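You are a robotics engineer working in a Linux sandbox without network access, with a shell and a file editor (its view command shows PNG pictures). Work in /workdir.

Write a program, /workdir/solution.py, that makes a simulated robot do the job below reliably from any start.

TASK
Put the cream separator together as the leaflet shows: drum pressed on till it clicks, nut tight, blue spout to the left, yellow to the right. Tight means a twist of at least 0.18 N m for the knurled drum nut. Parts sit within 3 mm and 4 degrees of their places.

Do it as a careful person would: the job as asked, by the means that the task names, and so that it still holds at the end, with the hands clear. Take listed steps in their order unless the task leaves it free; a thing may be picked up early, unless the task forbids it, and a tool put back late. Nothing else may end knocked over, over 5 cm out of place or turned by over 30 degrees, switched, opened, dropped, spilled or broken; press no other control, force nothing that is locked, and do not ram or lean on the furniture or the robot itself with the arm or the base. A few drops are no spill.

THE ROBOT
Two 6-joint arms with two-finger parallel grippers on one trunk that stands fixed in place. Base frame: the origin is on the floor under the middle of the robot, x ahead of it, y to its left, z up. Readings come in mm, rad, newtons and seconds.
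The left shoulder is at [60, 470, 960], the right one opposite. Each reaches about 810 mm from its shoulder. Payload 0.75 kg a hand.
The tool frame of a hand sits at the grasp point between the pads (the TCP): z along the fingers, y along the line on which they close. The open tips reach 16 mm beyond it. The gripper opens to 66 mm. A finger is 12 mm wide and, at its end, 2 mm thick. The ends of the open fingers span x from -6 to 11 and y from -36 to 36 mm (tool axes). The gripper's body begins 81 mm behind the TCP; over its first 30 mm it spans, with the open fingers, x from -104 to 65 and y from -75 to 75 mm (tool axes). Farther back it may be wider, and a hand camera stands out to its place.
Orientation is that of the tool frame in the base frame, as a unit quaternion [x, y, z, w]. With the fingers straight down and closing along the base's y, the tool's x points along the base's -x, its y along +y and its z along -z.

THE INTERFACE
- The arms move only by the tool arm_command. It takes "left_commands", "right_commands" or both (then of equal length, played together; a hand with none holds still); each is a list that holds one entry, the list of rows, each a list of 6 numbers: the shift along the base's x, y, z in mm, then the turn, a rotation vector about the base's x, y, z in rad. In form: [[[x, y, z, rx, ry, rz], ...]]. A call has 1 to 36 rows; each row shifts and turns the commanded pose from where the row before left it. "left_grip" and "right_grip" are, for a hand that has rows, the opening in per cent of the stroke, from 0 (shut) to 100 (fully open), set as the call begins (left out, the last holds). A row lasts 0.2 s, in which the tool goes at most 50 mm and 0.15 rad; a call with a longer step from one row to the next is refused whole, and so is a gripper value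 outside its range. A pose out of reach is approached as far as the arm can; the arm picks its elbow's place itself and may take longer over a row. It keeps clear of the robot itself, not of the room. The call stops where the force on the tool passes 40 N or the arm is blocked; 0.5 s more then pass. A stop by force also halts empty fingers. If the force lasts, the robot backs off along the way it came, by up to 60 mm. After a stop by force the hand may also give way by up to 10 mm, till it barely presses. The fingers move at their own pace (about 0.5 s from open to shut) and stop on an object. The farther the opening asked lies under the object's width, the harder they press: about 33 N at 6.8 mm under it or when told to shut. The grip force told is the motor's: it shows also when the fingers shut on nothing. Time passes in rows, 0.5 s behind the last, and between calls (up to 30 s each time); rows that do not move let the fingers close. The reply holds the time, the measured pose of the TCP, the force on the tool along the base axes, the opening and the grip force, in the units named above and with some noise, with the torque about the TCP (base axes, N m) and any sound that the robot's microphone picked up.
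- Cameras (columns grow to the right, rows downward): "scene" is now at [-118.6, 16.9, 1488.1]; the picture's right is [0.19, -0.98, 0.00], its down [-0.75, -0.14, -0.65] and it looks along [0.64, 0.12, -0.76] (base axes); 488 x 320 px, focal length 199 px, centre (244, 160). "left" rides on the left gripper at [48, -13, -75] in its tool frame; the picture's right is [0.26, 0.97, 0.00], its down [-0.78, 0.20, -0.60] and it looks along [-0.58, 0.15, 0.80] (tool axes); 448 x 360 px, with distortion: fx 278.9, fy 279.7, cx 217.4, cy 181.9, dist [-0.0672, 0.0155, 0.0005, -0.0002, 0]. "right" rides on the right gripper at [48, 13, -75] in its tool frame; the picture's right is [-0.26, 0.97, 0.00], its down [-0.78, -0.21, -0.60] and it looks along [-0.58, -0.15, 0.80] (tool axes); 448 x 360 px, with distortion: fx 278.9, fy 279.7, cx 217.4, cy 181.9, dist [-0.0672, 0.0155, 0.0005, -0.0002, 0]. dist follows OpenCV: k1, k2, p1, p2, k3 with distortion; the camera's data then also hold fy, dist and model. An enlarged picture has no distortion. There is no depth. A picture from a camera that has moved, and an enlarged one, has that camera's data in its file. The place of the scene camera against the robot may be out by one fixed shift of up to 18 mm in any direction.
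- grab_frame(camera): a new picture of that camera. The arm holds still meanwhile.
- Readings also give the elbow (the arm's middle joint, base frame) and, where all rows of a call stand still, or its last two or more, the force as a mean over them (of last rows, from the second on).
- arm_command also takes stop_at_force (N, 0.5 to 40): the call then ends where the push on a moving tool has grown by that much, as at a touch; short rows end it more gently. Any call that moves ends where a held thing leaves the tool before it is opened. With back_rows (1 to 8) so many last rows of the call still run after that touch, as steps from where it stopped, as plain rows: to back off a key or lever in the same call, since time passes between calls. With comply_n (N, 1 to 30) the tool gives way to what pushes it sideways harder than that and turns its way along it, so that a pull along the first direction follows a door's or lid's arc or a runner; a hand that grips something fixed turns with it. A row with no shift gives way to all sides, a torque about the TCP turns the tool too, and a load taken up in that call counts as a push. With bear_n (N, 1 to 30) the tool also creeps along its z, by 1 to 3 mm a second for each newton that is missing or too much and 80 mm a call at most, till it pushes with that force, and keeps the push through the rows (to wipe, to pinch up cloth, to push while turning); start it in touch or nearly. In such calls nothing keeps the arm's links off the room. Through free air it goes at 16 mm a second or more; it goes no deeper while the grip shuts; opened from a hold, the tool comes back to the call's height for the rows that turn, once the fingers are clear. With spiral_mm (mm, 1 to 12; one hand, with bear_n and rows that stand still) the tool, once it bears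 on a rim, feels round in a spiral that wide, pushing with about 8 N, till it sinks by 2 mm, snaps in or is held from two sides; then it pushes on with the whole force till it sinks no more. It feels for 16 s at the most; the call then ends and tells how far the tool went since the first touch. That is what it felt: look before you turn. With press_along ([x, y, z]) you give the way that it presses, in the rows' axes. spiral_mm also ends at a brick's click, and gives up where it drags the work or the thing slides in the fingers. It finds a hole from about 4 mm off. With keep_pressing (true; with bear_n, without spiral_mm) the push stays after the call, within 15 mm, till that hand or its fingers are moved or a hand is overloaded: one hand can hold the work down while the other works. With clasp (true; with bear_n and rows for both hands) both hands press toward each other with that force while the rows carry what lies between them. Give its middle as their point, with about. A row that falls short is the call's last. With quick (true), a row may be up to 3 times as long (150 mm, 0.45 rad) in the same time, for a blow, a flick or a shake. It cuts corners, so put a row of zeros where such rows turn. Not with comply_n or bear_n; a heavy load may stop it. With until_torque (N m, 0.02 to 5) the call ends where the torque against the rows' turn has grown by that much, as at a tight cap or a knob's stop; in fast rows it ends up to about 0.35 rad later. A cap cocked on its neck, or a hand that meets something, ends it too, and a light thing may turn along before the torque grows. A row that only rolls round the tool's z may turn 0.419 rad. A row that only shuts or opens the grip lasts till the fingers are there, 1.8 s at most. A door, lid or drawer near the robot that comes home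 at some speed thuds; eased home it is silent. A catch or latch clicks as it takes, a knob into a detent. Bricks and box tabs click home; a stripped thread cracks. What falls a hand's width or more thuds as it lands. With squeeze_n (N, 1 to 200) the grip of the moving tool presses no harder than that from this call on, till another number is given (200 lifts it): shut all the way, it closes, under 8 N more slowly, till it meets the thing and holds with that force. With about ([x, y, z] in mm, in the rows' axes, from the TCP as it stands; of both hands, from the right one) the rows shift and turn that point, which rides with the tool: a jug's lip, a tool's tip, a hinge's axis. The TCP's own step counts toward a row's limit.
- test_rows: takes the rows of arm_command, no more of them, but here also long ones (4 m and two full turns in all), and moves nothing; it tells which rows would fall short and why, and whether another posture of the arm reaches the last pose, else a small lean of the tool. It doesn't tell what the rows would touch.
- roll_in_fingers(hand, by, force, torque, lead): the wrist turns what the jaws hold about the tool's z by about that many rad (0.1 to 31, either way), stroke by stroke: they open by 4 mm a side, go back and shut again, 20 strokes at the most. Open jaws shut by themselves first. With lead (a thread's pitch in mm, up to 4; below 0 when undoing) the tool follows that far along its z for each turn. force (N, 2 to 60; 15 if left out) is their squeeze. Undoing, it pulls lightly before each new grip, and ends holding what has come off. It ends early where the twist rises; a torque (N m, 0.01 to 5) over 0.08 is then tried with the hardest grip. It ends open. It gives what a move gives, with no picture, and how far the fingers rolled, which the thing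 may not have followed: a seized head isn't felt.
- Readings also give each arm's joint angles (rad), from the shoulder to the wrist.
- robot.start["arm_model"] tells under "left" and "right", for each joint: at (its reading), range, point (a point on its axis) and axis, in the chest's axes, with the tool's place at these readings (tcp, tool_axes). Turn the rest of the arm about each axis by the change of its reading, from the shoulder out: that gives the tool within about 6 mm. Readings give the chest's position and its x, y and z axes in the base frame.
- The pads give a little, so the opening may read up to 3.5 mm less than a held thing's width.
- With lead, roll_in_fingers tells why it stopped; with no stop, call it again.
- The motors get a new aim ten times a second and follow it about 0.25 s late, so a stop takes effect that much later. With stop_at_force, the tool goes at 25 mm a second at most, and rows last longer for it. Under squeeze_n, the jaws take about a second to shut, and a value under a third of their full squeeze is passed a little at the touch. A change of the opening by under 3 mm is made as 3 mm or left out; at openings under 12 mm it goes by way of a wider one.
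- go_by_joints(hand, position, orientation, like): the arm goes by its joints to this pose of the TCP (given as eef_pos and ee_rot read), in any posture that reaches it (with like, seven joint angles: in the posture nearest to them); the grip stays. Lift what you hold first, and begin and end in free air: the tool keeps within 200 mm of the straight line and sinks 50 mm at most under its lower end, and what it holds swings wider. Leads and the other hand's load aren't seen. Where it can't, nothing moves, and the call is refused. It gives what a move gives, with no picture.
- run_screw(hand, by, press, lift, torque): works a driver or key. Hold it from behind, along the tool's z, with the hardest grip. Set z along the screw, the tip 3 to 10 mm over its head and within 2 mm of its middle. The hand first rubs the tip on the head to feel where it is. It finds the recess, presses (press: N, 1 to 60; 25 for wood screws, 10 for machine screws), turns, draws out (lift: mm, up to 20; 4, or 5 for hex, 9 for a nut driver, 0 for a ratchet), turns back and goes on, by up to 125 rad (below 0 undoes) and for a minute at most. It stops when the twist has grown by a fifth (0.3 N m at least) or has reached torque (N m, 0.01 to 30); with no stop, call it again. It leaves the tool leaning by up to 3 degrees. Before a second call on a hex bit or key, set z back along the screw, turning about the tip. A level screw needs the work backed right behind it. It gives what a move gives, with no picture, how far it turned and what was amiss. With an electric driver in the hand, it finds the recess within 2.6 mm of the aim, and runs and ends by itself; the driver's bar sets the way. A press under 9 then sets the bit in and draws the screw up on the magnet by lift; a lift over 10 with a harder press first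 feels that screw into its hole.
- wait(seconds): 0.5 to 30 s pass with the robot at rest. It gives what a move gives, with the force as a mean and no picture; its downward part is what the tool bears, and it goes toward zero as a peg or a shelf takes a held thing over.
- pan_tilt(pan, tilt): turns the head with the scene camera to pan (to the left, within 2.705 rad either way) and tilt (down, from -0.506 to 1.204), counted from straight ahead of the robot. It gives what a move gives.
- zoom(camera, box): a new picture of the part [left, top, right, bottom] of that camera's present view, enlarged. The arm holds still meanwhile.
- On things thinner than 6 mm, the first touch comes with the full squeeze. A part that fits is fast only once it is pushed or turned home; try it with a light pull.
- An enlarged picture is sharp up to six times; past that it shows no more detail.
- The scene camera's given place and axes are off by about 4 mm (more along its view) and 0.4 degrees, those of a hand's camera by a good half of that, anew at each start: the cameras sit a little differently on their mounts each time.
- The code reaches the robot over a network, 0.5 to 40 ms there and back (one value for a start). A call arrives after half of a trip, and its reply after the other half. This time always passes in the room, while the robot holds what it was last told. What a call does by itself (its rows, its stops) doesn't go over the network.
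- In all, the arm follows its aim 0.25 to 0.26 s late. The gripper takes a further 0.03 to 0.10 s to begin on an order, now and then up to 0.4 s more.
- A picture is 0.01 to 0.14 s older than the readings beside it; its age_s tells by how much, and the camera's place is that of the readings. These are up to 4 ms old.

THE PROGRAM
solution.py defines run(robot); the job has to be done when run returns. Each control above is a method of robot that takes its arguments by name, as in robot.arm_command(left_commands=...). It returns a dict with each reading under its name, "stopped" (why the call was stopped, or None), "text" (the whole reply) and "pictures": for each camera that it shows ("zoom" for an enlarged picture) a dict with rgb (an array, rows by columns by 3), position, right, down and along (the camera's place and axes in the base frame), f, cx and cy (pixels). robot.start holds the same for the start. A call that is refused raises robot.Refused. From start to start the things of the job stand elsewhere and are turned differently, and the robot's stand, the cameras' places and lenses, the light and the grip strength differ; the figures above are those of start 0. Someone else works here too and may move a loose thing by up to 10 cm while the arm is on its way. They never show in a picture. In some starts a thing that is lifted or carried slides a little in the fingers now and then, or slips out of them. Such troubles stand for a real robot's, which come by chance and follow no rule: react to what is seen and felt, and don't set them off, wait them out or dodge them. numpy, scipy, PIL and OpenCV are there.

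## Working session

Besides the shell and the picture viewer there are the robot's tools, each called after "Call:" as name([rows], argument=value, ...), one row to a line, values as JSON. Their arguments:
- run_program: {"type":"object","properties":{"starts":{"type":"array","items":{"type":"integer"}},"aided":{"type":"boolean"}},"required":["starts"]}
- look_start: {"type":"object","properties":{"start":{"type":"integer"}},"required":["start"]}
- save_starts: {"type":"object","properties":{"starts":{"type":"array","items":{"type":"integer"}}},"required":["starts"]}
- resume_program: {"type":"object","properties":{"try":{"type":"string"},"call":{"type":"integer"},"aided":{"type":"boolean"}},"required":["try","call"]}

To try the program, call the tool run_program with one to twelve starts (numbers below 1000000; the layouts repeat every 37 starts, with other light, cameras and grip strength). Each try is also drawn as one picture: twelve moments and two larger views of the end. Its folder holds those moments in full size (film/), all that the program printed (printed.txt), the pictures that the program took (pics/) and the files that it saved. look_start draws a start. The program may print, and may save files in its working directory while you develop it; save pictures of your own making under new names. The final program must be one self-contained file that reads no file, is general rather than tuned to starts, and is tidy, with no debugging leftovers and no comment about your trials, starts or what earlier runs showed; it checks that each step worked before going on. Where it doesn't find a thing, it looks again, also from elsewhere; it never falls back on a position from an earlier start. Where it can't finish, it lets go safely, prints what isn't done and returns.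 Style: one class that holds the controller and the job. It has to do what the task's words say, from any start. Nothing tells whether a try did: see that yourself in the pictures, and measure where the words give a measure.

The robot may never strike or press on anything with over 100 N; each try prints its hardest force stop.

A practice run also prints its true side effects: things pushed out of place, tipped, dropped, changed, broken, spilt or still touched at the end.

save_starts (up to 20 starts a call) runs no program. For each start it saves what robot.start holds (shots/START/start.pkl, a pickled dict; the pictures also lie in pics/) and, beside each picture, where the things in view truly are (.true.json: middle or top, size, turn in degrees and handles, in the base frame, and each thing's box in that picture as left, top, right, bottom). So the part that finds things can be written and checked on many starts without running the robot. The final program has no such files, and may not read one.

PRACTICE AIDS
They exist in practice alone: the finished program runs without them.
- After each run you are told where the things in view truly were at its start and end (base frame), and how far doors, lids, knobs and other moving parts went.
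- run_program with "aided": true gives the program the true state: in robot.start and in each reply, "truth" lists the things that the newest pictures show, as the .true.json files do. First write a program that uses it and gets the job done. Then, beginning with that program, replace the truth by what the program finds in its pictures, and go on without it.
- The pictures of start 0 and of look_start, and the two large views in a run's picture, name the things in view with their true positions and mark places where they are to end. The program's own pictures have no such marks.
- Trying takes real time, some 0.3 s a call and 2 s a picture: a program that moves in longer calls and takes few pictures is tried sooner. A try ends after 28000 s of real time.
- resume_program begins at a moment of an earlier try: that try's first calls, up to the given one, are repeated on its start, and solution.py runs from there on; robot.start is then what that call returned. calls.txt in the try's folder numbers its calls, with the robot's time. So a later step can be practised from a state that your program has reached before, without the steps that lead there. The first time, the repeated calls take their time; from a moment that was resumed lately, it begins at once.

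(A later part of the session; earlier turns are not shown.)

```bash
cd /workdir && ls && wc -l src/*.py sep.py && cat full.py && cat ev.sh
```

```text
__pycache__
build.py
bundle.pkl
collect.py
dev.py
ed.py
ev.sh
fit0.py
fit1.py
fr4.py
full.py
jl.py
kin.py
lg.sh
lib0.py
mont.py
mosaic.py
nutlog.py
off.py
old
pics
runs
sep.py
sf.py
shapes0.py
shots
solution.py
src
start0
t1.py
t10.py
t11.py
t12.py
t13.py
t14.py
t15.py
t16.py
t17.py
t18.py
t19.py
t2.py
t20.py
t21.py
t22.py
t3.py
t4.py
t5.py
t6.py
t6b.py
t7.py
t8.py
t9.py
tab2.py
tq.py
trk.py
v
   139 src/a_head.py
   170 src/b_shapes.py
   101 src/c_pictures.py
   103 src/d_consts.py
   108 src/e_state.py
   110 src/f_fit.py
   147 src/g_find.py
   146 src/h_motion.py
   123 src/i_plan.py
   230 src/j_look.py
   418 src/k_job.py
  1795 sep.py
  3590 total
import sys; sys.path.insert(0,'/workdir')
from dev import *
def run(robot): guarded(start(robot),lambda a:a.run())
#!/bin/bash
# events of a run folder
grep -v -E "^  [0-9]+ (drive . [0-9]+ miss|grip)|^ [0-9]+b* match|CHECKPOINT|^STROKE|^TRUE|find .*err" /workdir/runs/$1/log.txt | cut -c1-${2:-150}
```

```bash
cd /workdir && cat src/a_head.py src/b_shapes.py src/c_pictures.py src/d_consts.py src/e_state.py
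```

```text
"""Puts the cream separator together, guided by the head camera and both hand cameras.

Lengths are in mm, angles in rad, poses are 4 x 4 matrices. One filter holds everything that is
uncertain (camera errors, arm errors, the poses of the parts) and is fed by matching the outlines
of the parts' shapes against the edges in the pictures.
"""
import functools
import itertools
from types import SimpleNamespace as Record

import cv2
import numpy as np
from numpy.linalg import inv, norm
from scipy.spatial import ConvexHull, cKDTree
from scipy.spatial.transform import Rotation

PI = np.pi
UP = np.array([0.0, 0.0, 1.0])


# ---------------------------------------------------------------- poses

def frame(shift=(0, 0, 0), turn=(0, 0, 0)):
    pose = np.eye(4)
    pose[:3, :3] = cv2.Rodrigues(np.array(turn, float))[0]
    pose[:3, 3] = shift
    return pose


def twist(step):
    return frame(step[:3], step[3:])


def untwist(pose):
    return np.r_[pose[:3, 3], Rotation.from_matrix(pose[:3, :3]).as_rotvec()]


def about(axis, angle):
    """Turns about a coordinate axis, for one angle or an array of them."""
    i, j = (axis + 1) % 3, (axis + 2) % 3
    pose = np.zeros(np.shape(angle) + (4, 4))
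    pose[..., axis, axis] = pose[..., 3, 3] = 1
    pose[..., i, i] = pose[..., j, j] = np.cos(angle)
    pose[..., j, i] = np.sin(angle)
    pose[..., i, j] = -np.sin(angle)
    return pose


def moved(pose, points):
    return points @ pose[:3, :3].T + pose[:3, 3]


def raised(pose, height):
    return frame(height * UP) @ pose


def unit(vectors):
    return vectors / (norm(vectors, axis=-1, keepdims=True) + 1e-12)


def lean(pose):
    return np.arccos(np.clip(pose[2, 2], -1, 1))


def tool_pointing(heading, tilt):
    """The tool turned to a heading and tilted outward from straight down, closing level."""
    return about(2, heading) @ about(1, PI - tilt)


# ---------------------------------------------------------------- the arms

SHOULDERS = {"left": (60, 470, 960), "right": (60, -470, 960)}
OTHER = {"left": "right", "right": "left"}
SIDE = {"left": 1, "right": -1}
UPPER_ARM, FOREARM, WRIST_TO_TCP, ELBOW_BEND = 305.9, 300.0, 199.7, 0.1964
FLANGE = frame((WRIST_TO_TCP, 0, 0), (0, PI / 2, 0))
JOINT_AXES = (2, 1, 1, 0, 1, 2)
JOINT_LOW = np.array([-2.0, -1.5, 0.42, -2.6, 0.2, -2.7])
JOINT_HIGH = np.array([2.0, 1.2, 2.8, 2.6, 2.1, 2.7])
JOINT_GIVE = np.array([2.8, 2.8, 2.8, 12, 10, 10]) / 1000      # rad per N m
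JOINT_PLAY = np.array([4.3, 4, 7, 2.5, 2, 4.5]) / 1000         # rad that friction holds back
STROKE = 66.0
TRUNK_FRONT, TRUNK_TOP = 190.0, 850.0


def link_frames(q):
    """The frames of the six links in the shoulder's axes; the last is the tool's."""
    waist = about(2, q[0])
    upper = waist @ about(1, q[1] + ELBOW_BEND - PI / 2)
    fore = upper @ frame((UPPER_ARM, 0, 0), (0, q[2] - ELBOW_BEND, 0))
    roll = fore @ frame((FOREARM, 0, 0), (q[3], 0, 0))
    pitch = roll @ about(1, q[4])
    return [waist, upper, fore, roll, pitch, pitch @ about(0, q[5]) @ FLANGE]


def joint_angles(tool):
    """Joint angles for tool poses in the shoulder's axes; out of reach gives a straight elbow."""
    wrist = tool[..., :3, 3] - WRIST_TO_TCP * tool[..., :3, 2]
    span = norm(wrist, axis=-1)
    rise = np.arcsin(wrist[..., 2] / span)
    waist = np.arctan2(wrist[..., 1], wrist[..., 0])
    inner, outer = (np.arccos(np.clip((a * a + span ** 2 - b * b) / (2 * a * span), -1, 1))
                    for a, b in ((UPPER_ARM, FOREARM), (FOREARM, UPPER_ARM)))
    rest = about(1, rise - outer) @ about(2, -waist) @ tool @ inv(FLANGE)
    return np.stack([waist, PI / 2 - ELBOW_BEND - rise - inner, inner + outer + ELBOW_BEND,
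                     np.arctan2(rest[..., 1, 0], -rest[..., 2, 0]),
                     np.arccos(np.clip(rest[..., 0, 0], -1, 1)),
                     np.arctan2(rest[..., 0, 1], rest[..., 0, 2])], -1)


def joint_torques(links, point, force, first=6):
    """What a force (N) at a point does to the first so many joints, in N m."""
    axes = np.array([link[:3, k] for link, k in zip(links, JOINT_AXES)])
    arms = point - np.array([link[:3, 3] for link in links])
    return (np.cross(arms, force) * axes).sum(1) * (np.arange(6) < first) / 1000


def weight_torques(links):
    masses = ((0.8, 1, (153, 0, 0)), (0.9, 2, (180, 0, 0)), (0.7, 5, (-8, 0, -115)))
    return sum(joint_torques(links, moved(links[k], np.array(centre)), -9.81 * mass * UP, k + 1)
               for mass, k, centre in masses)


def bearing(hand, pose):
    """The heading from a hand's shoulder to a pose."""
    return np.arctan2(*(pose[:2, 3] - SHOULDERS[hand][:2])[::-1])


def within_range(q, slack=0.0):
    return ((q > JOINT_LOW - slack) & (q < JOINT_HIGH + slack)).all(-1)


def strain(q):
    """How awkward postures are; infinite beyond the joints' ranges."""
    stretch = (q[..., 1] - 1.1) / 0.05, (0.95 - q[..., 2]) / 0.3, (0.56 - q[..., 2]) / 0.06, (0.6 - q[..., 4]) / 0.3
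    cost = (np.maximum(0, stretch) ** 2).sum(0) + 0.5 * q[..., 3] ** 2 + 0.15 * q[..., 5] ** 2
    return np.where(within_range(q), cost, np.inf)


# ---------------------------------------------------------------- shapes

def thinned(points, step):
    """About one point for each cube of the given size, in shuffled order."""
    kept = np.unique(np.round(points / step).astype(int), axis=0, return_index=True)[1]
    return points[np.random.default_rng(0).permutation(kept)]


def lathe(profile, place=np.eye(4)):
    """A body of revolution from (radius, height, whether the crease there shows as an edge)."""
    profile = np.array(profile, float)
    corners, rings = profile[:, :2], []
    for a, b in zip(corners, corners[1:]):
        for r, z in np.linspace(a, b, int(norm(b - a) / 1.5) + 2):
            angles = np.linspace(0, 2 * PI, int(r * 4.2) + 2)
            rings.append(np.c_[r * np.cos(angles), r * np.sin(angles), np.full(len(angles), z)])
    middle = (corners[:, 1].min() + corners[:, 1].max()) / 2
    return Record(profile=corners, creases=np.flatnonzero(profile[:, 2]), planes=None, place=place,
                  skin=moved(place, np.vstack(rings)), centre=middle * UP,
                  size=norm(corners - (0, middle), axis=1).max())


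def block(*sections, step=1.5, rounding=0.0):
    """The convex body around rectangles, each (z, x from, x to, y from, y to)."""
    corners = np.array([(x, y, s[0]) for s in sections for x in s[1:3] for y in s[3:5]], float)
    hull, skin = ConvexHull(corners), []
    for triangle in corners[hull.simplices]:
        n = int(norm(triangle - triangle[[1, 2, 0]], axis=1).max() / step) + 1
        i, j = np.triu_indices(n + 1)
        skin.append(np.c_[i, j - i, n - j] / n @ triangle)
    centre = corners.mean(0)
    return Record(corners=corners, planes=np.unique(hull.equations.round(5), axis=0), place=np.eye(4),
                  skin=np.vstack([thinned(np.vstack(skin), step), corners]), centre=centre,
                  size=norm(corners - centre, axis=1).max(), rounding=rounding)


def box(x, y, z, step=1.5, rounding=0.0):
    return block((z[0], *x, *y), (z[1], *x, *y), step=step, rounding=rounding)


def tube(length):
    return lathe([(0, 0, 0), (9.3, 0, 0), (9.3, length, 1), (0, length, 0)],
                 frame((0, -60.5, 18), (PI / 2 + 6.7 / length, 0, 0)))


def tray(hole, length):
    """A spout: a ring-shaped tray with a tube."""
    return [lathe([(hole, 6.5, 0), (54.5, 0, 0), (54.5, 6.3, 0), (60, 6.3, 1), (60, 32.1, 1), (57.1, 32.1, 1),
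                   (57.1, 9.5, 0), (hole + 3.3, 9.5, 0), (hole + 3.3, 22.2, 1), (hole, 22.2, 1), (hole, 6.5, 1)]),
            tube(length)]


TABLE, BOARD_THICKNESS = 750.0, 8.0
BOARD_HALF = np.array([165.0, 400.0])
SHAPES = {
    "board": [box((-165, 165), (-400, 400), (-0.1, 0), 10)],
    "leaflet": [box((0, 2), (-211, 211), (0, 300), 3)],
    "holder": [lathe([(6.6, 0, 0), (18.5, 0, 1), (18.5, 20, 1), (6.6, 20, 1), (6.6, 0, 0)])],
    "motor": [lathe([(0, 0, 0), (72.6, 0, 0), (76.2, 8, 1), (76, 20.7, 0), (68.7, 70.8, 0), (65, 95, 0),
                     (60, 100.2, 1), (60, 118.1, 1), (57.3, 118.1, 1), (57.3, 100.2, 0), (11.6, 100.2, 0),
                     (11.6, 106.5, 1), (5, 106.5, 0), (5, 123, 0), (3.8, 124.5, 1), (0, 124.5, 0)])],
    "drum": [lathe([(0, 0, 0), (28.8, 0, 1), (28.8, 12, 1), (25, 12, 0), (11.2, 34, 1), (7, 34, 0),
                    (7, 56, 1), (5.1, 56, 0), (5.1, 69, 1), (0, 69, 0)])],
    "cone": [lathe([(24, 0, 0), (25.9, 0, 1), (13.8, 20, 0), (10.7, 20, 0), (10.7, 34, 1), (7.5, 34, 1),
                    (7.5, 18, 0), (24, 0, 0)])],
    "cover": [lathe([(27, 0, 0), (29.1, 0, 1), (29.1, 7.6, 1), (17.6, 28.2, 1), (17.6, 43, 0), (16.6, 44.1, 1),
                     (7.5, 44.1, 1), (7.5, 28, 0), (27, 0, 0)])],
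    "nut": [lathe([(6.3, 0, 0), (14.4, 0, 1), (14.4, 10.9, 0), (13.7, 12, 1), (6.3, 12, 1), (6.3, 0, 0)])],
    "blue spout": tray(31.7, 79.5),
    "yellow spout": tray(21.8, 64.8),
    "chamber": [lathe([(0, 0, 0), (54.5, 0, 0), (54.5, 6.5, 0), (60.1, 6.5, 1), (60.1, 42.3, 1), (57.2, 42.3, 1),
                       (57.2, 12, 0), (26.3, 12, 0), (26.3, 24, 1), (23.5, 24, 1), (23.5, 16, 0), (0, 16, 0)])],
    "float": [lathe([(0, 0, 0), (19.6, 0, 0), (21.6, 2, 1), (21.6, 16, 1), (19.6, 18.1, 1), (3.9, 18.1, 0),
                     (3.9, 22, 0), (3, 23.1, 1), (0, 23.1, 0)])],
    "bowl": [lathe([(0, 0, 0), (54.7, 0, 1), (54.7, 6.5, 0), (57.1, 6.5, 0), (91.8, 42.1, 1), (91.8, 84, 1),
                    (88.1, 84, 1), (88.1, 42.8, 1), (57, 10.2, 1), (11.8, 10.2, 0), (11.8, 26.3, 1), (7.8, 26.3, 1),
                    (7.8, 8, 0), (0, 8, 0)])],
    "stopper": [lathe([(0, 0, 0), (5.7, 0, 1), (5.7, 18.5, 0), (10, 18.5, 1), (10, 22.3, 1), (4.7, 22.3, 0),
                       (4.7, 87, 0), (0, 87, 0)]), box((-22, 22), (-5.8, 5.8), (87, 104.2), rounding=2.5)],
}

SKINS = {name: np.vstack([body.skin for body in bodies]) for name, bodies in SHAPES.items()}
SPARSE = {name: thinned(skin, 5) for name, skin in SKINS.items()}
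DENSE = {name: thinned(skin, 2.5) for name, skin in SKINS.items()}
ROUND = [name for name, bodies in SHAPES.items() if len(bodies) == 1 and bodies[0].planes is None]

# The hand in tool axes. A finger's pad lies at y = 0.
FINGER = block((16, -1, 8, 0, 2), (0, -6, 11, 0, 8), (-20, -15, 16, 0, 17), (-50, -35, 26, 0, 27),
               (-78, -30, 32, 0, 29), step=4)
FINGER_UNDERSIDE = np.array([10.0, 0, 5])
PAD = block((16, -1, 8, 0, 0.1), (0, -6, 11, 0, 0.1), (-5, -8, 12, 0, 0.1), step=1).skin
PALM = [block((-100, -20, 15, -76, 76), (-76, -20, 15, -76, 76), step=6),
        box((-38, 33), (-35, 35), (-100, -76), 6), box((-40, 18), (-28, 28), (-140, -100), 6),
        box((-112, -40), (-25, 25), (-140, -93), 6), box((-35, 35), (-35, 35), (-215, -140), 8)]
CAMERA_CASE = {"left": box((33, 65), (-24, -3), (-93, -73), 5), "right": box((33, 65), (3, 24), (-93, -73), 5)}
CAMERA_MOUNT = {"left": ((48, -13, -75), (-0.58, 0.15, 0.8)), "right": ((48, 13, -75), (-0.58, -0.15, 0.8))}
ARM_LINK = box((-40, 320), (-40, 40), (-40, 40), 12)


def touches(hand, tool, opening, points):
    """Whether a hand comes too close to any of the points."""
    local = moved(inv(tool), points)
    beside = np.c_[local[:, 0], abs(local[:, 1]) - opening / 2, local[:, 2]]
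    tests = [(FINGER, beside, 2.0)] + [(body, local, 5.0) for body in PALM + [CAMERA_CASE[hand]]]
    return any((body.planes[:, :3] @ spots.T + body.planes[:, 3:]).max(0).min() < margin
               for body, spots, margin in tests)


def outline(body, eye, step):
    """Points on a body's creases and silhouette seen from eye, with tangents and surface normals."""
    if body.planes is not None:
        parts = [np.zeros((0, 9))]
        for a, b in itertools.combinations(body.corners, 2):
            outward = np.sign((a + b) / 2 - body.centre) * (a == b)
            if np.count_nonzero(outward) == 2 and np.count_nonzero(outward * (eye - a) > 0) == 1:
                n = int(np.clip(norm(b - a) / step, 1, 120))
                across = unit(np.cross(b - a, eye - a))
                inset = body.rounding * (outward - across * np.sign(across @ outward))
                points = a - inset + np.outer((np.arange(n) + 0.5) / n, b - a)
                normal = unit(outward) + inset / 0.4
                parts.append(np.c_[points, np.tile(np.r_[unit(b - a), normal], (n, 1))])
        return np.split(np.vstack(parts), 3, axis=1)
    corners = body.profile
    along = unit(np.diff(corners, axis=0))
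    outward = along[:, ::-1] * (1, -1)
    at_corner = unit(np.r_[outward[:1], outward] + np.r_[outward, outward[-1:]])
    bearing, rows = np.arctan2(eye[1], eye[0]), [np.zeros((0, 8))]
    for i in body.creases:
        n = int(np.clip(2 * PI * corners[i, 0] / step, 8, 100))
        rows.append(np.c_[bearing + (np.arange(n) + 0.5) * 2 * PI / n,
                          np.tile([*corners[i], 0, 0, *at_corner[i], 1], (n, 1))])
    for a, b, direction, normal in zip(corners, corners[1:], along, outward):
        if b[1] - a[1] > 2:
            grazing = (a[0] + direction[0] / direction[1] * (eye[2] - a[1])) / (norm(eye[:2]) + 1e-6)
            if abs(grazing) < 0.98:
                n = int(np.clip(norm(b - a) / step, 1, 25))
                places = a + np.outer((np.arange(n) + 0.5) / n, b - a)
                rows += [np.c_[np.full(n, bearing + side * np.arccos(grazing)), places,
                               np.tile([*direction, *normal, 0], (n, 1))] for side in (1, -1)]
    rows = np.vstack(rows)
    c, s = np.cos(rows[:, 0]), np.sin(rows[:, 0])
    points, tangents, normals = (np.c_[rows[:, k] * c, rows[:, k] * s, rows[:, k + 1]] for k in (1, 3, 5))
    return points, tangents + rows[:, 7:] * np.c_[-s, c, 0 * c], normals


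def hides(body, points, eye, margin):
    """Which points a body hides from the eye; all in the body's axes."""
    rays = eye - points
    share = np.clip(((body.centre - points) * rays).sum(1) / (rays ** 2).sum(1), 0, 1)
    near = norm(points + share[:, None] * rays - body.centre, axis=1) < body.size + margin
    if not near.any():
        return near
    p, d = points[near], rays[near]
    if body.planes is not None:
        rate = d @ body.planes[:, :3].T + 1e-9
        t = (margin - p @ body.planes[:, :3].T - body.planes[:, 3]) / rate
        near[near] = np.where(rate < 0, t, 0).max(1).clip(0) < np.where(rate > 0, t, 1).min(1).clip(None, 1)
        return near
    (r0, z0), (dr, dz) = body.profile[:-1].T, np.diff(body.profile, axis=0).T
    dz = np.where(abs(dz) < 1e-3, 1e-3, dz)
    radius, growth = r0 + dr / dz * (p[:, 2:] - z0), dr / dz * d[:, 2:]
    a = (d[:, :2] ** 2).sum(1)[:, None] - growth ** 2 + 1e-12
    b = (p[:, :2] * d[:, :2]).sum(1)[:, None] - radius * growth
    square = b * b - a * ((p[:, :2] ** 2).sum(1)[:, None] - radius ** 2)
    t = (np.multiply.outer((1, -1), np.sqrt(abs(square))) - b) / a
    part = (p[:, 2:] + t * d[:, 2:] - z0) / dz
    near[near] = ((square > 0) & (t > 0) & (t < 1) & (part >= 0) & (part <= 1)).any((0, 2))
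    return near


# ---------------------------------------------------------------- pictures
< truncated lines 311-369 >
...-int(reach) - 2, int(reach) + 2.01, 0.5)
    line = pixels[:, None] + offsets[:, None] * normals[:, None]
    aside = 1.5 * normals[:, None, ::-1] * (1, -1)
    before, middle, after = (cv2.remap(pic.tones, (line + k * aside).astype(np.float32), None, cv2.INTER_LINEAR,
                                       borderMode=cv2.BORDER_REPLICATE) for k in (-1, 0, 1))
    profile = (before + middle + after) / 3
    slope = norm(profile[:, 2:] - profile[:, :-2], axis=2)
    left, peak, right, offsets = slope[:, :-2], slope[:, 1:-1], slope[:, 2:], offsets[2:-2]
    crosswise = norm(after - before, axis=2)[:, 2:-2] / 3
    clear = peak / (peak + 4 * pic.noise) * (
        (peak >= left) & (peak > right) & (peak > 2.5 * pic.noise) & (peak > 2 * crosswise))
    best = np.arange(len(pixels)), (clear * np.exp(-(offsets / reach) ** 2)).argmax(1)
    shift = 0.25 * (left[best] - right[best]) / (left[best] - 2 * peak[best] + right[best] - 1e-9)
    return offsets[best[1]] + shift.clip(-0.25, 0.25), clear[best]


def unhidden(points, eye, obstacles):
    seen = np.ones(len(points), bool)
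    for body, to_body, margin in obstacles:
        if seen.any():
            seen[seen] = ~hides(body, moved(to_body, points[seen]), moved(to_body, eye), margin)
    return seen


def as_obstacles(bodies, pose):
    return [(body, inv(pose @ body.place), 0.0) for body in bodies]


def visible_outline(pic, camera, bodies, pose, obstacles, spacing=5):
    """The outline points of a part that a camera sees, and their tangents, in the part's axes."""
    eye, found = moved(inv(pose), camera[:3, 3]), []
    for body in bodies:
        step = spacing * norm(eye - moved(body.place, body.centre)) / pic.focal[0]
        points, tangents, normals = outline(body, moved(inv(body.place), eye), step)
        found.append(np.c_[moved(body.place, points), tangents @ body.place[:3, :3].T,
                           moved(body.place, points + 0.4 * normals)])
    found = np.vstack(found)
    found = found[in_picture(pic, moved(inv(camera) @ pose, found[:, :3]))]
    found = found[unhidden(moved(pose, found[:, 6:]), camera[:3, 3], obstacles)]
    return found[:, :3], found[:, 3:6]


# ---------------------------------------------------------------- the job

# The parts in the leaflet's order, each with the height of its foot over the motor's when it is on.
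SEATS = {"drum": 106.5, "cone": 122.0, "cover": 118.0, "nut": 162.0, "blue spout": 112.0, "yellow spout": 138.0,
         "chamber": 164.0, "float": 180.0, "bowl": 200.0, "stopper": 208.5}
GUIDES = {"cone": "drum", "cover": "drum", "nut": "drum", "yellow spout": "blue spout", "chamber": "yellow spout",
          "float": "chamber", "bowl": "chamber", "stopper": "bowl"}     # what centres a part, if not the motor
HEADINGS = {"blue spout": PI, "yellow spout": 0.0, "stopper": PI / 2}
# How far over its seat a part first meets a close fit.
GATES = {"drum": 18, "cone": 24, "cover": 16, "nut": 3, "blue spout": 14, "yellow spout": 7, "chamber": 7,
         "float": 4, "bowl": 6, "stopper": 18}
# Where round parts are held: distance of the place from the axis, its width, the opening for it,
# the height of the fingers' lowest point and of the place's top, and what speaks against it.
HOLDS = {"drum": [(0, 13.8, 34, 37, 55.7, 0)], "cone": [(0, 21.6, 40, 22.5, 34, 0)],
         "cover": [(0, 34.6, 53, 30.5, 43, 0)], "nut": [(0, 28.8, 46, 2.5, 11, 0)],
         "blue spout": [(58.5, 3, 22, 15, 32, 0)],
         "yellow spout": [(0, 50.2, 65, 13, 22.2, 0), (58.5, 3, 24, 15, 32, 0.5)],
         "chamber": [(58.6, 3, 26, 22, 42.3, 0)],
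         "float": [(0, 43.2, 57, 9, 16, 0), (0, 8, 22, 20.2, 23.1, 6)], "bowl": [(90, 3.8, 30, 57, 83.5, 0)]}
TIGHT_FITS = {"drum": 2.5, "stopper": 15.0}     # parts that have to be pressed home, from how far over their seats
FLOAT_DROP = 4.0                        # how far the float may fall where the fingers can't follow it
THREAD, PITCH = 10.7, 1.75              # how far the nut is screwed down, in all and with each turn
TIGHT = 0.21                            # N m
LIGHT_GRIP, FIRM_GRIP = 8, 200          # limits for the squeeze, N
HOLD_DOWN = 22.0                        # N
RIM_PLACE = (-42, 0, 118.1)             # midway between where the open fingers lie on the motor's rim
LABEL_WIDTH = 1.05                      # the angle that the label spans on the motor
SQUEEZES = {"cone": 4}                  # N, for parts that give in a hard grip
BY_SIZE = ("bowl", "yellow spout", "blue spout", "chamber", "drum", "cover", "cone", "float", "nut", "stopper")
WIDE = ("blue spout", "yellow spout", "chamber", "bowl")
LYING = [about(0, 1.63), about(0, 1.41) @ about(2, PI / 2)]      # the stopper, its handle flat or on end
TIPPED = {"drum": [1.96], "cone": [1.99], "cover": [1.88], "nut": [PI / 2], "float": [PI / 2]}
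DIRECT = 11.0                           # the cost up to which a part goes to its seat in one move
FIT = (2.2, 2.0, 2.8, 2.5)              # what a seated part may be off: mm sideways and upward, lean and turn
OFF_AXIS = {"bowl": 1.4, "stopper": 3.0}        # the stopper has no play in the bowl, so that has to be well centred
TURNS = about(2, np.radians(np.arange(0, 360, 10)))
PARKED = {hand: np.array([0.25 * side, -0.55, 1.95, 0, 1.6, 0]) for hand, side in SIDE.items()}
MAP_CORNER, MAP_CELL, MAP_SHAPE = np.array([0.0, -900.0]), 2.0, (520, 900)

SCENE_ERROR = (12, 12, 12, 0.008, 0.008, 0.008)
ARM_ERRORS = {"joints": (0.025, 0.025, 0.025, 0.06, 0.06, 0.06), "base": (15, 15, 12, 0.01, 0.01, 0.01),
              "mount": (2.5, 2.5, 2.5, 0.004, 0.004, 0.004), "slack": (0.6, 0.6, 0.6, 0.003, 0.003, 0.003)}
# Log colours against the board's: brightness, red over blue, green over both.
COLOURS = {"motor": (0.32, -0.42, -0.05), "drum": (-0.24, -0.46, -0.06), "cone": (-0.48, -0.55, 0.31),
           "cover": (-0.2, -0.4, -0.06), "nut": (-0.22, 0.41, 0.13), "blue spout": (-0.33, -1.11, -0.07),
           "yellow spout": (-0.24, 0.41, 0.24), "chamber": (0.23, -0.41, -0.04), "float": (0.44, -0.5, -0.07),
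           "bowl": (-0.12, -0.55, -0.07), "stopper": (-0.7, -0.6, -0.07), "leaflet": (0.2, -0.5, -0.06)}
MATCHED, WELL_MATCHED = 0.4, 0.55       # share of an outline that lies on edges
# How far a part may have shifted and turned unseen: at rest, and in the hand (tool axes).
RESTING = (0.5, 0.5, 0.2, 0.004, 0.004, 0.004)
NUDGED = (6.0, 6.0, 2.0, 0.03, 0.03, 0.08)
RELEASED = (1.0, 1.0, 2.5, 0.02, 0.02, 0.0)
GRIPPED = (2.0, 0.4, 2.0, 0.015, 0.04, 0.015)
HELD = (0.3, 0.1, 0.3, 0.003, 0.01, 0.003)
SLIPPED = (4.0, 0.5, 4.0, 0.04, 0.15, 0.04)
SLID = (12.0, 0.5, 12.0, 0.04, 0.3, 0.04)
SCREWED = (0.1, 0.1, 0.6, 0.003, 0.003, 0.0)
CREPT = (0.3, 0.3, 0.0, 0.0, 0.0, 0.0)  # the motor, on the board
SHEAR = 0.5                             # a part of the stack, on the one under it


class Stuck(Exception):
    """The job can't go on."""


def round_grips(name):
    for radius, width, opening, floor, top, cost in HOLDS[name]:
        for tilt in np.radians(np.arange(0, 70 if radius else 115, 7.5)):
            pad = moved(tool_pointing(0, tilt), PAD)
            reach = pad[pad[:, 2] < pad[:, 2].min() + top - floor, 0]
            middle = (reach.min() + reach.max()) / 2 if radius else reach.mean()
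            for side in {radius, -radius}:
                tools = TURNS @ frame((-middle, side, floor - pad[:, 2].min())) @ tool_pointing(0, tilt)
                yield Record(tools=tools, ready=tools, width=width, opening=opening, wall=radius, slewed=False,
                             cost=cost + 1.5 * tilt ** 2)


def stopper_grips():
    """Across the handle, along it, or by the stem. From a slewed hand the stopper turns into the grip."""
    places = [((0, 0, 96), 12, 36 + 0.4 * abs(slew), 0, slew, abs(slew) / 5) for slew in range(-48, 49, 8)]
    places += [((-14, 0, 96), 12, 26 + 0.2 * abs(slew), 0, slew, 3 + abs(slew) / 5) for slew in range(-48, 49, 6)]
    places += [((0, 0, 96), 44, 64, 90 + turn, 0, 0.5 + abs(turn) / 6) for turn in (0, -14, 14, -25, 25)]
    places += [((0, 0, height), 9, 26, turn, 0, 3) for height in (70, 52, 34) for turn in range(0, 180, 15)]
    for (place, width, opening, turn, slew, cost), depth in itertools.product(places, (8, 3.5)):
        for tilt in np.radians(np.arange(0, 100, 5) if place[2] > 90 else np.arange(45, 136, 7.5)):
            tools, ready = (about(2, np.radians([turn, turn + 180])) @ frame(place) @ tool_pointing(heading, tilt)
                            @ frame((-3.5, 0, depth - 16)) for heading in (0, np.radians(slew)))
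            yield Record(tools=tools, ready=ready, width=width, opening=opening, wall=0, slewed=slew != 0,
                         cost=cost + 0.5 * tilt ** 2 + (depth < 8))


@functools.lru_cache(maxsize=None)
def grips_of(name):
    """The kinds of grip on a part: tool poses in its axes at several turns, ready to shut and when shut."""
    return [kind for kind in (stopper_grips() if name == "stopper" else round_grips(name))
            if kind.wall or not touches("left", kind.tools[0], kind.width + 6, DENSE[name])]


def map_cells(points):
    cells = ((points[:, :2] - MAP_CORNER) / MAP_CELL).astype(int).clip(0, np.subtract(MAP_SHAPE, 1))
    return cells[:, 0], cells[:, 1]


class Assembler:
    """The controller and the job."""

    def __init__(self, robot):
        self.robot = robot
        self.random = np.random.default_rng(0)
        keys = ["scene", *itertools.product(SIDE, ARM_ERRORS), *SHAPES]
        self.slot = {key: slice(6 * i, 6 * i + 6) for i, key in enumerate(keys)}
        self.state = np.zeros(6 * len(keys))
        self.cov = np.diag(np.r_[SCENE_ERROR, np.tile(np.ravel(list(ARM_ERRORS.values())), 2),
                                 np.zeros(6 * len(SHAPES))] ** 2)
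        self.anchor = {}        # part -> (frame that its error counts in, its pose in that frame)
        self.held = {}          # part -> hand
        self.seated = []        # parts that ride with the motor
        self.facing = 0.0       # how far the separator's left and right are turned from the robot's
        self.handled = set()    # parts that may have fallen over
        self.move = None        # the move during which a hand grips something
        self.clicks = 0
        self.read(robot.start)
        self.looked_from = dict(self.q)
        self.plain = {}         # camera -> (a plain picture, the camera's place on what carries it)
        for hand in SIDE:
            pic = picture(hand, robot.start["pictures"][hand])
            self.plain[hand] = pic, inv(self.reading[hand]) @ pic.given
        self.aim = {hand: self.command_for(hand, self.q[hand]) for hand in SIDE}
        self.trim = {hand: np.zeros(6) for hand in SIDE}
        self.opening = {hand: self.now[hand + "_gripper_width"] for hand in SIDE}

    # ------------------------------------------------------------ what is believed

    def read(self, reply):
        self.now = reply
        self.clicks += any(sound in str(reply.get("heard")) for sound in ("snap", "click"))
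        self.reading = {hand: frame(reply[hand + "_eef_pos"],
                                    Rotation.from_quat(reply[hand + "_ee_rot"]).as_rotvec()) for hand in SIDE}
        self.q = {hand: joint_angles(inv(frame(SHOULDERS[hand])) @ self.reading[hand]) for hand in SIDE}

    def error(self, key, state=None):
        return (self.state if state is None else state)[self.slot[key]]

    def links(self, hand, q=None, state=None):
        """The true poses of an arm's links at the given joint readings."""
        base = frame(SHOULDERS[hand]) @ twist(self.error((hand, "base"), state))
        links = [base @ link for link in link_frames(
            (self.q[hand] if q is None else q) + self.error((hand, "joints"), state))]
        return links[:5] + [links[5] @ twist(self.error((hand, "slack"), state))]

    def tool(self, hand, state=None):
        return self.links(hand, state=state)[5]

    def solve(self, hand, tools):
        """The joint readings at which the tool truly has the given poses."""
        base = frame(SHOULDERS[hand]) @ twist(self.error((hand, "base")))
        q = joint_angles(inv(base) @ tools @ inv(twist(self.error((hand, "slack")))))
        q[..., 2] = np.where(q[..., 2] < ELBOW_BEND + 0.1, 0, q[..., 2])
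        return q - self.error((hand, "joints"))

    def camera(self, pic, state=None):
        if pic.camera == "scene":
            return pic.given @ twist(self.error("scene", state))
        return (self.tool(pic.camera, state) @ inv(self.reading[pic.camera]) @ pic.given
                @ twist(self.error((pic.camera, "mount"), state)))

    def pose(self, name, state=None):
        pivot, rest = self.anchor[name]
        carrier = (self.tool(self.held[name], state) if name in self.held
                   else self.pose("motor", state) if name in self.seated else np.eye(4))
        return carrier @ pivot @ twist(self.error(name, state)) @ rest

    def assume(self, name, pose, spread, hand=None):
        """Begins a new belief about a part: resting, or riding with a hand (spread in tool axes)."""
        self.forget(name)
        if hand:
            self.held[name] = hand
            self.anchor[name] = np.eye(4), inv(self.tool(hand)) @ pose
        else:
            pivot = frame(moved(pose, SHAPES[name][0].centre))
            self.anchor[name] = pivot, inv(pivot) @ pose
        self.cov[self.slot[name], self.slot[name]] = np.diag(np.square(spread))

    def count_as_seated(self, name):
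        self.assume(name, inv(self.pose("motor")) @ self.pose(name), RESTING)
        self.seated.append(name)

    def forget(self, name):
        self.seated = [other for other in self.seated if other != name]
        self.held.pop(name, None)
        self.anchor.pop(name, None)
        self.state[self.slot[name]] = self.cov[self.slot[name]] = self.cov[:, self.slot[name]] = 0

    def arm_bodies(self, hand, q=None, width=None):
        """The bodies of an arm with their poses, the two fingers first."""
        links = self.links(hand, q)
        half = (self.now[hand + "_gripper_width"] if width is None else width) / 2
        fingers = [(FINGER, links[5] @ np.diag([1, side, 1, 1]) @ frame((0, half, 0))) for side in (1, -1)]
        return (fingers + [(body, links[5]) for body in PALM + [CAMERA_CASE[hand]]]
                + [(ARM_LINK, links[1]), (ARM_LINK, links[2])])

    def obstacles(self, pic, state=None):
        """Everything that may hide something from a picture's camera."""
        found = [entry for name in self.anchor if name != "board"
                 for entry in as_obstacles(SHAPES[name], self.pose(name, state))]
        for hand in SIDE:
            shift = np.eye(4) if state is None else self.tool(hand, state) @ inv(self.tool(hand))
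            bodies = self.arm_bodies(hand)[:2 if hand == pic.camera else None]
            found += [(body, inv(shift @ pose), 2.5 if body is FINGER else 5.0) for body, pose in bodies]
        return found
```

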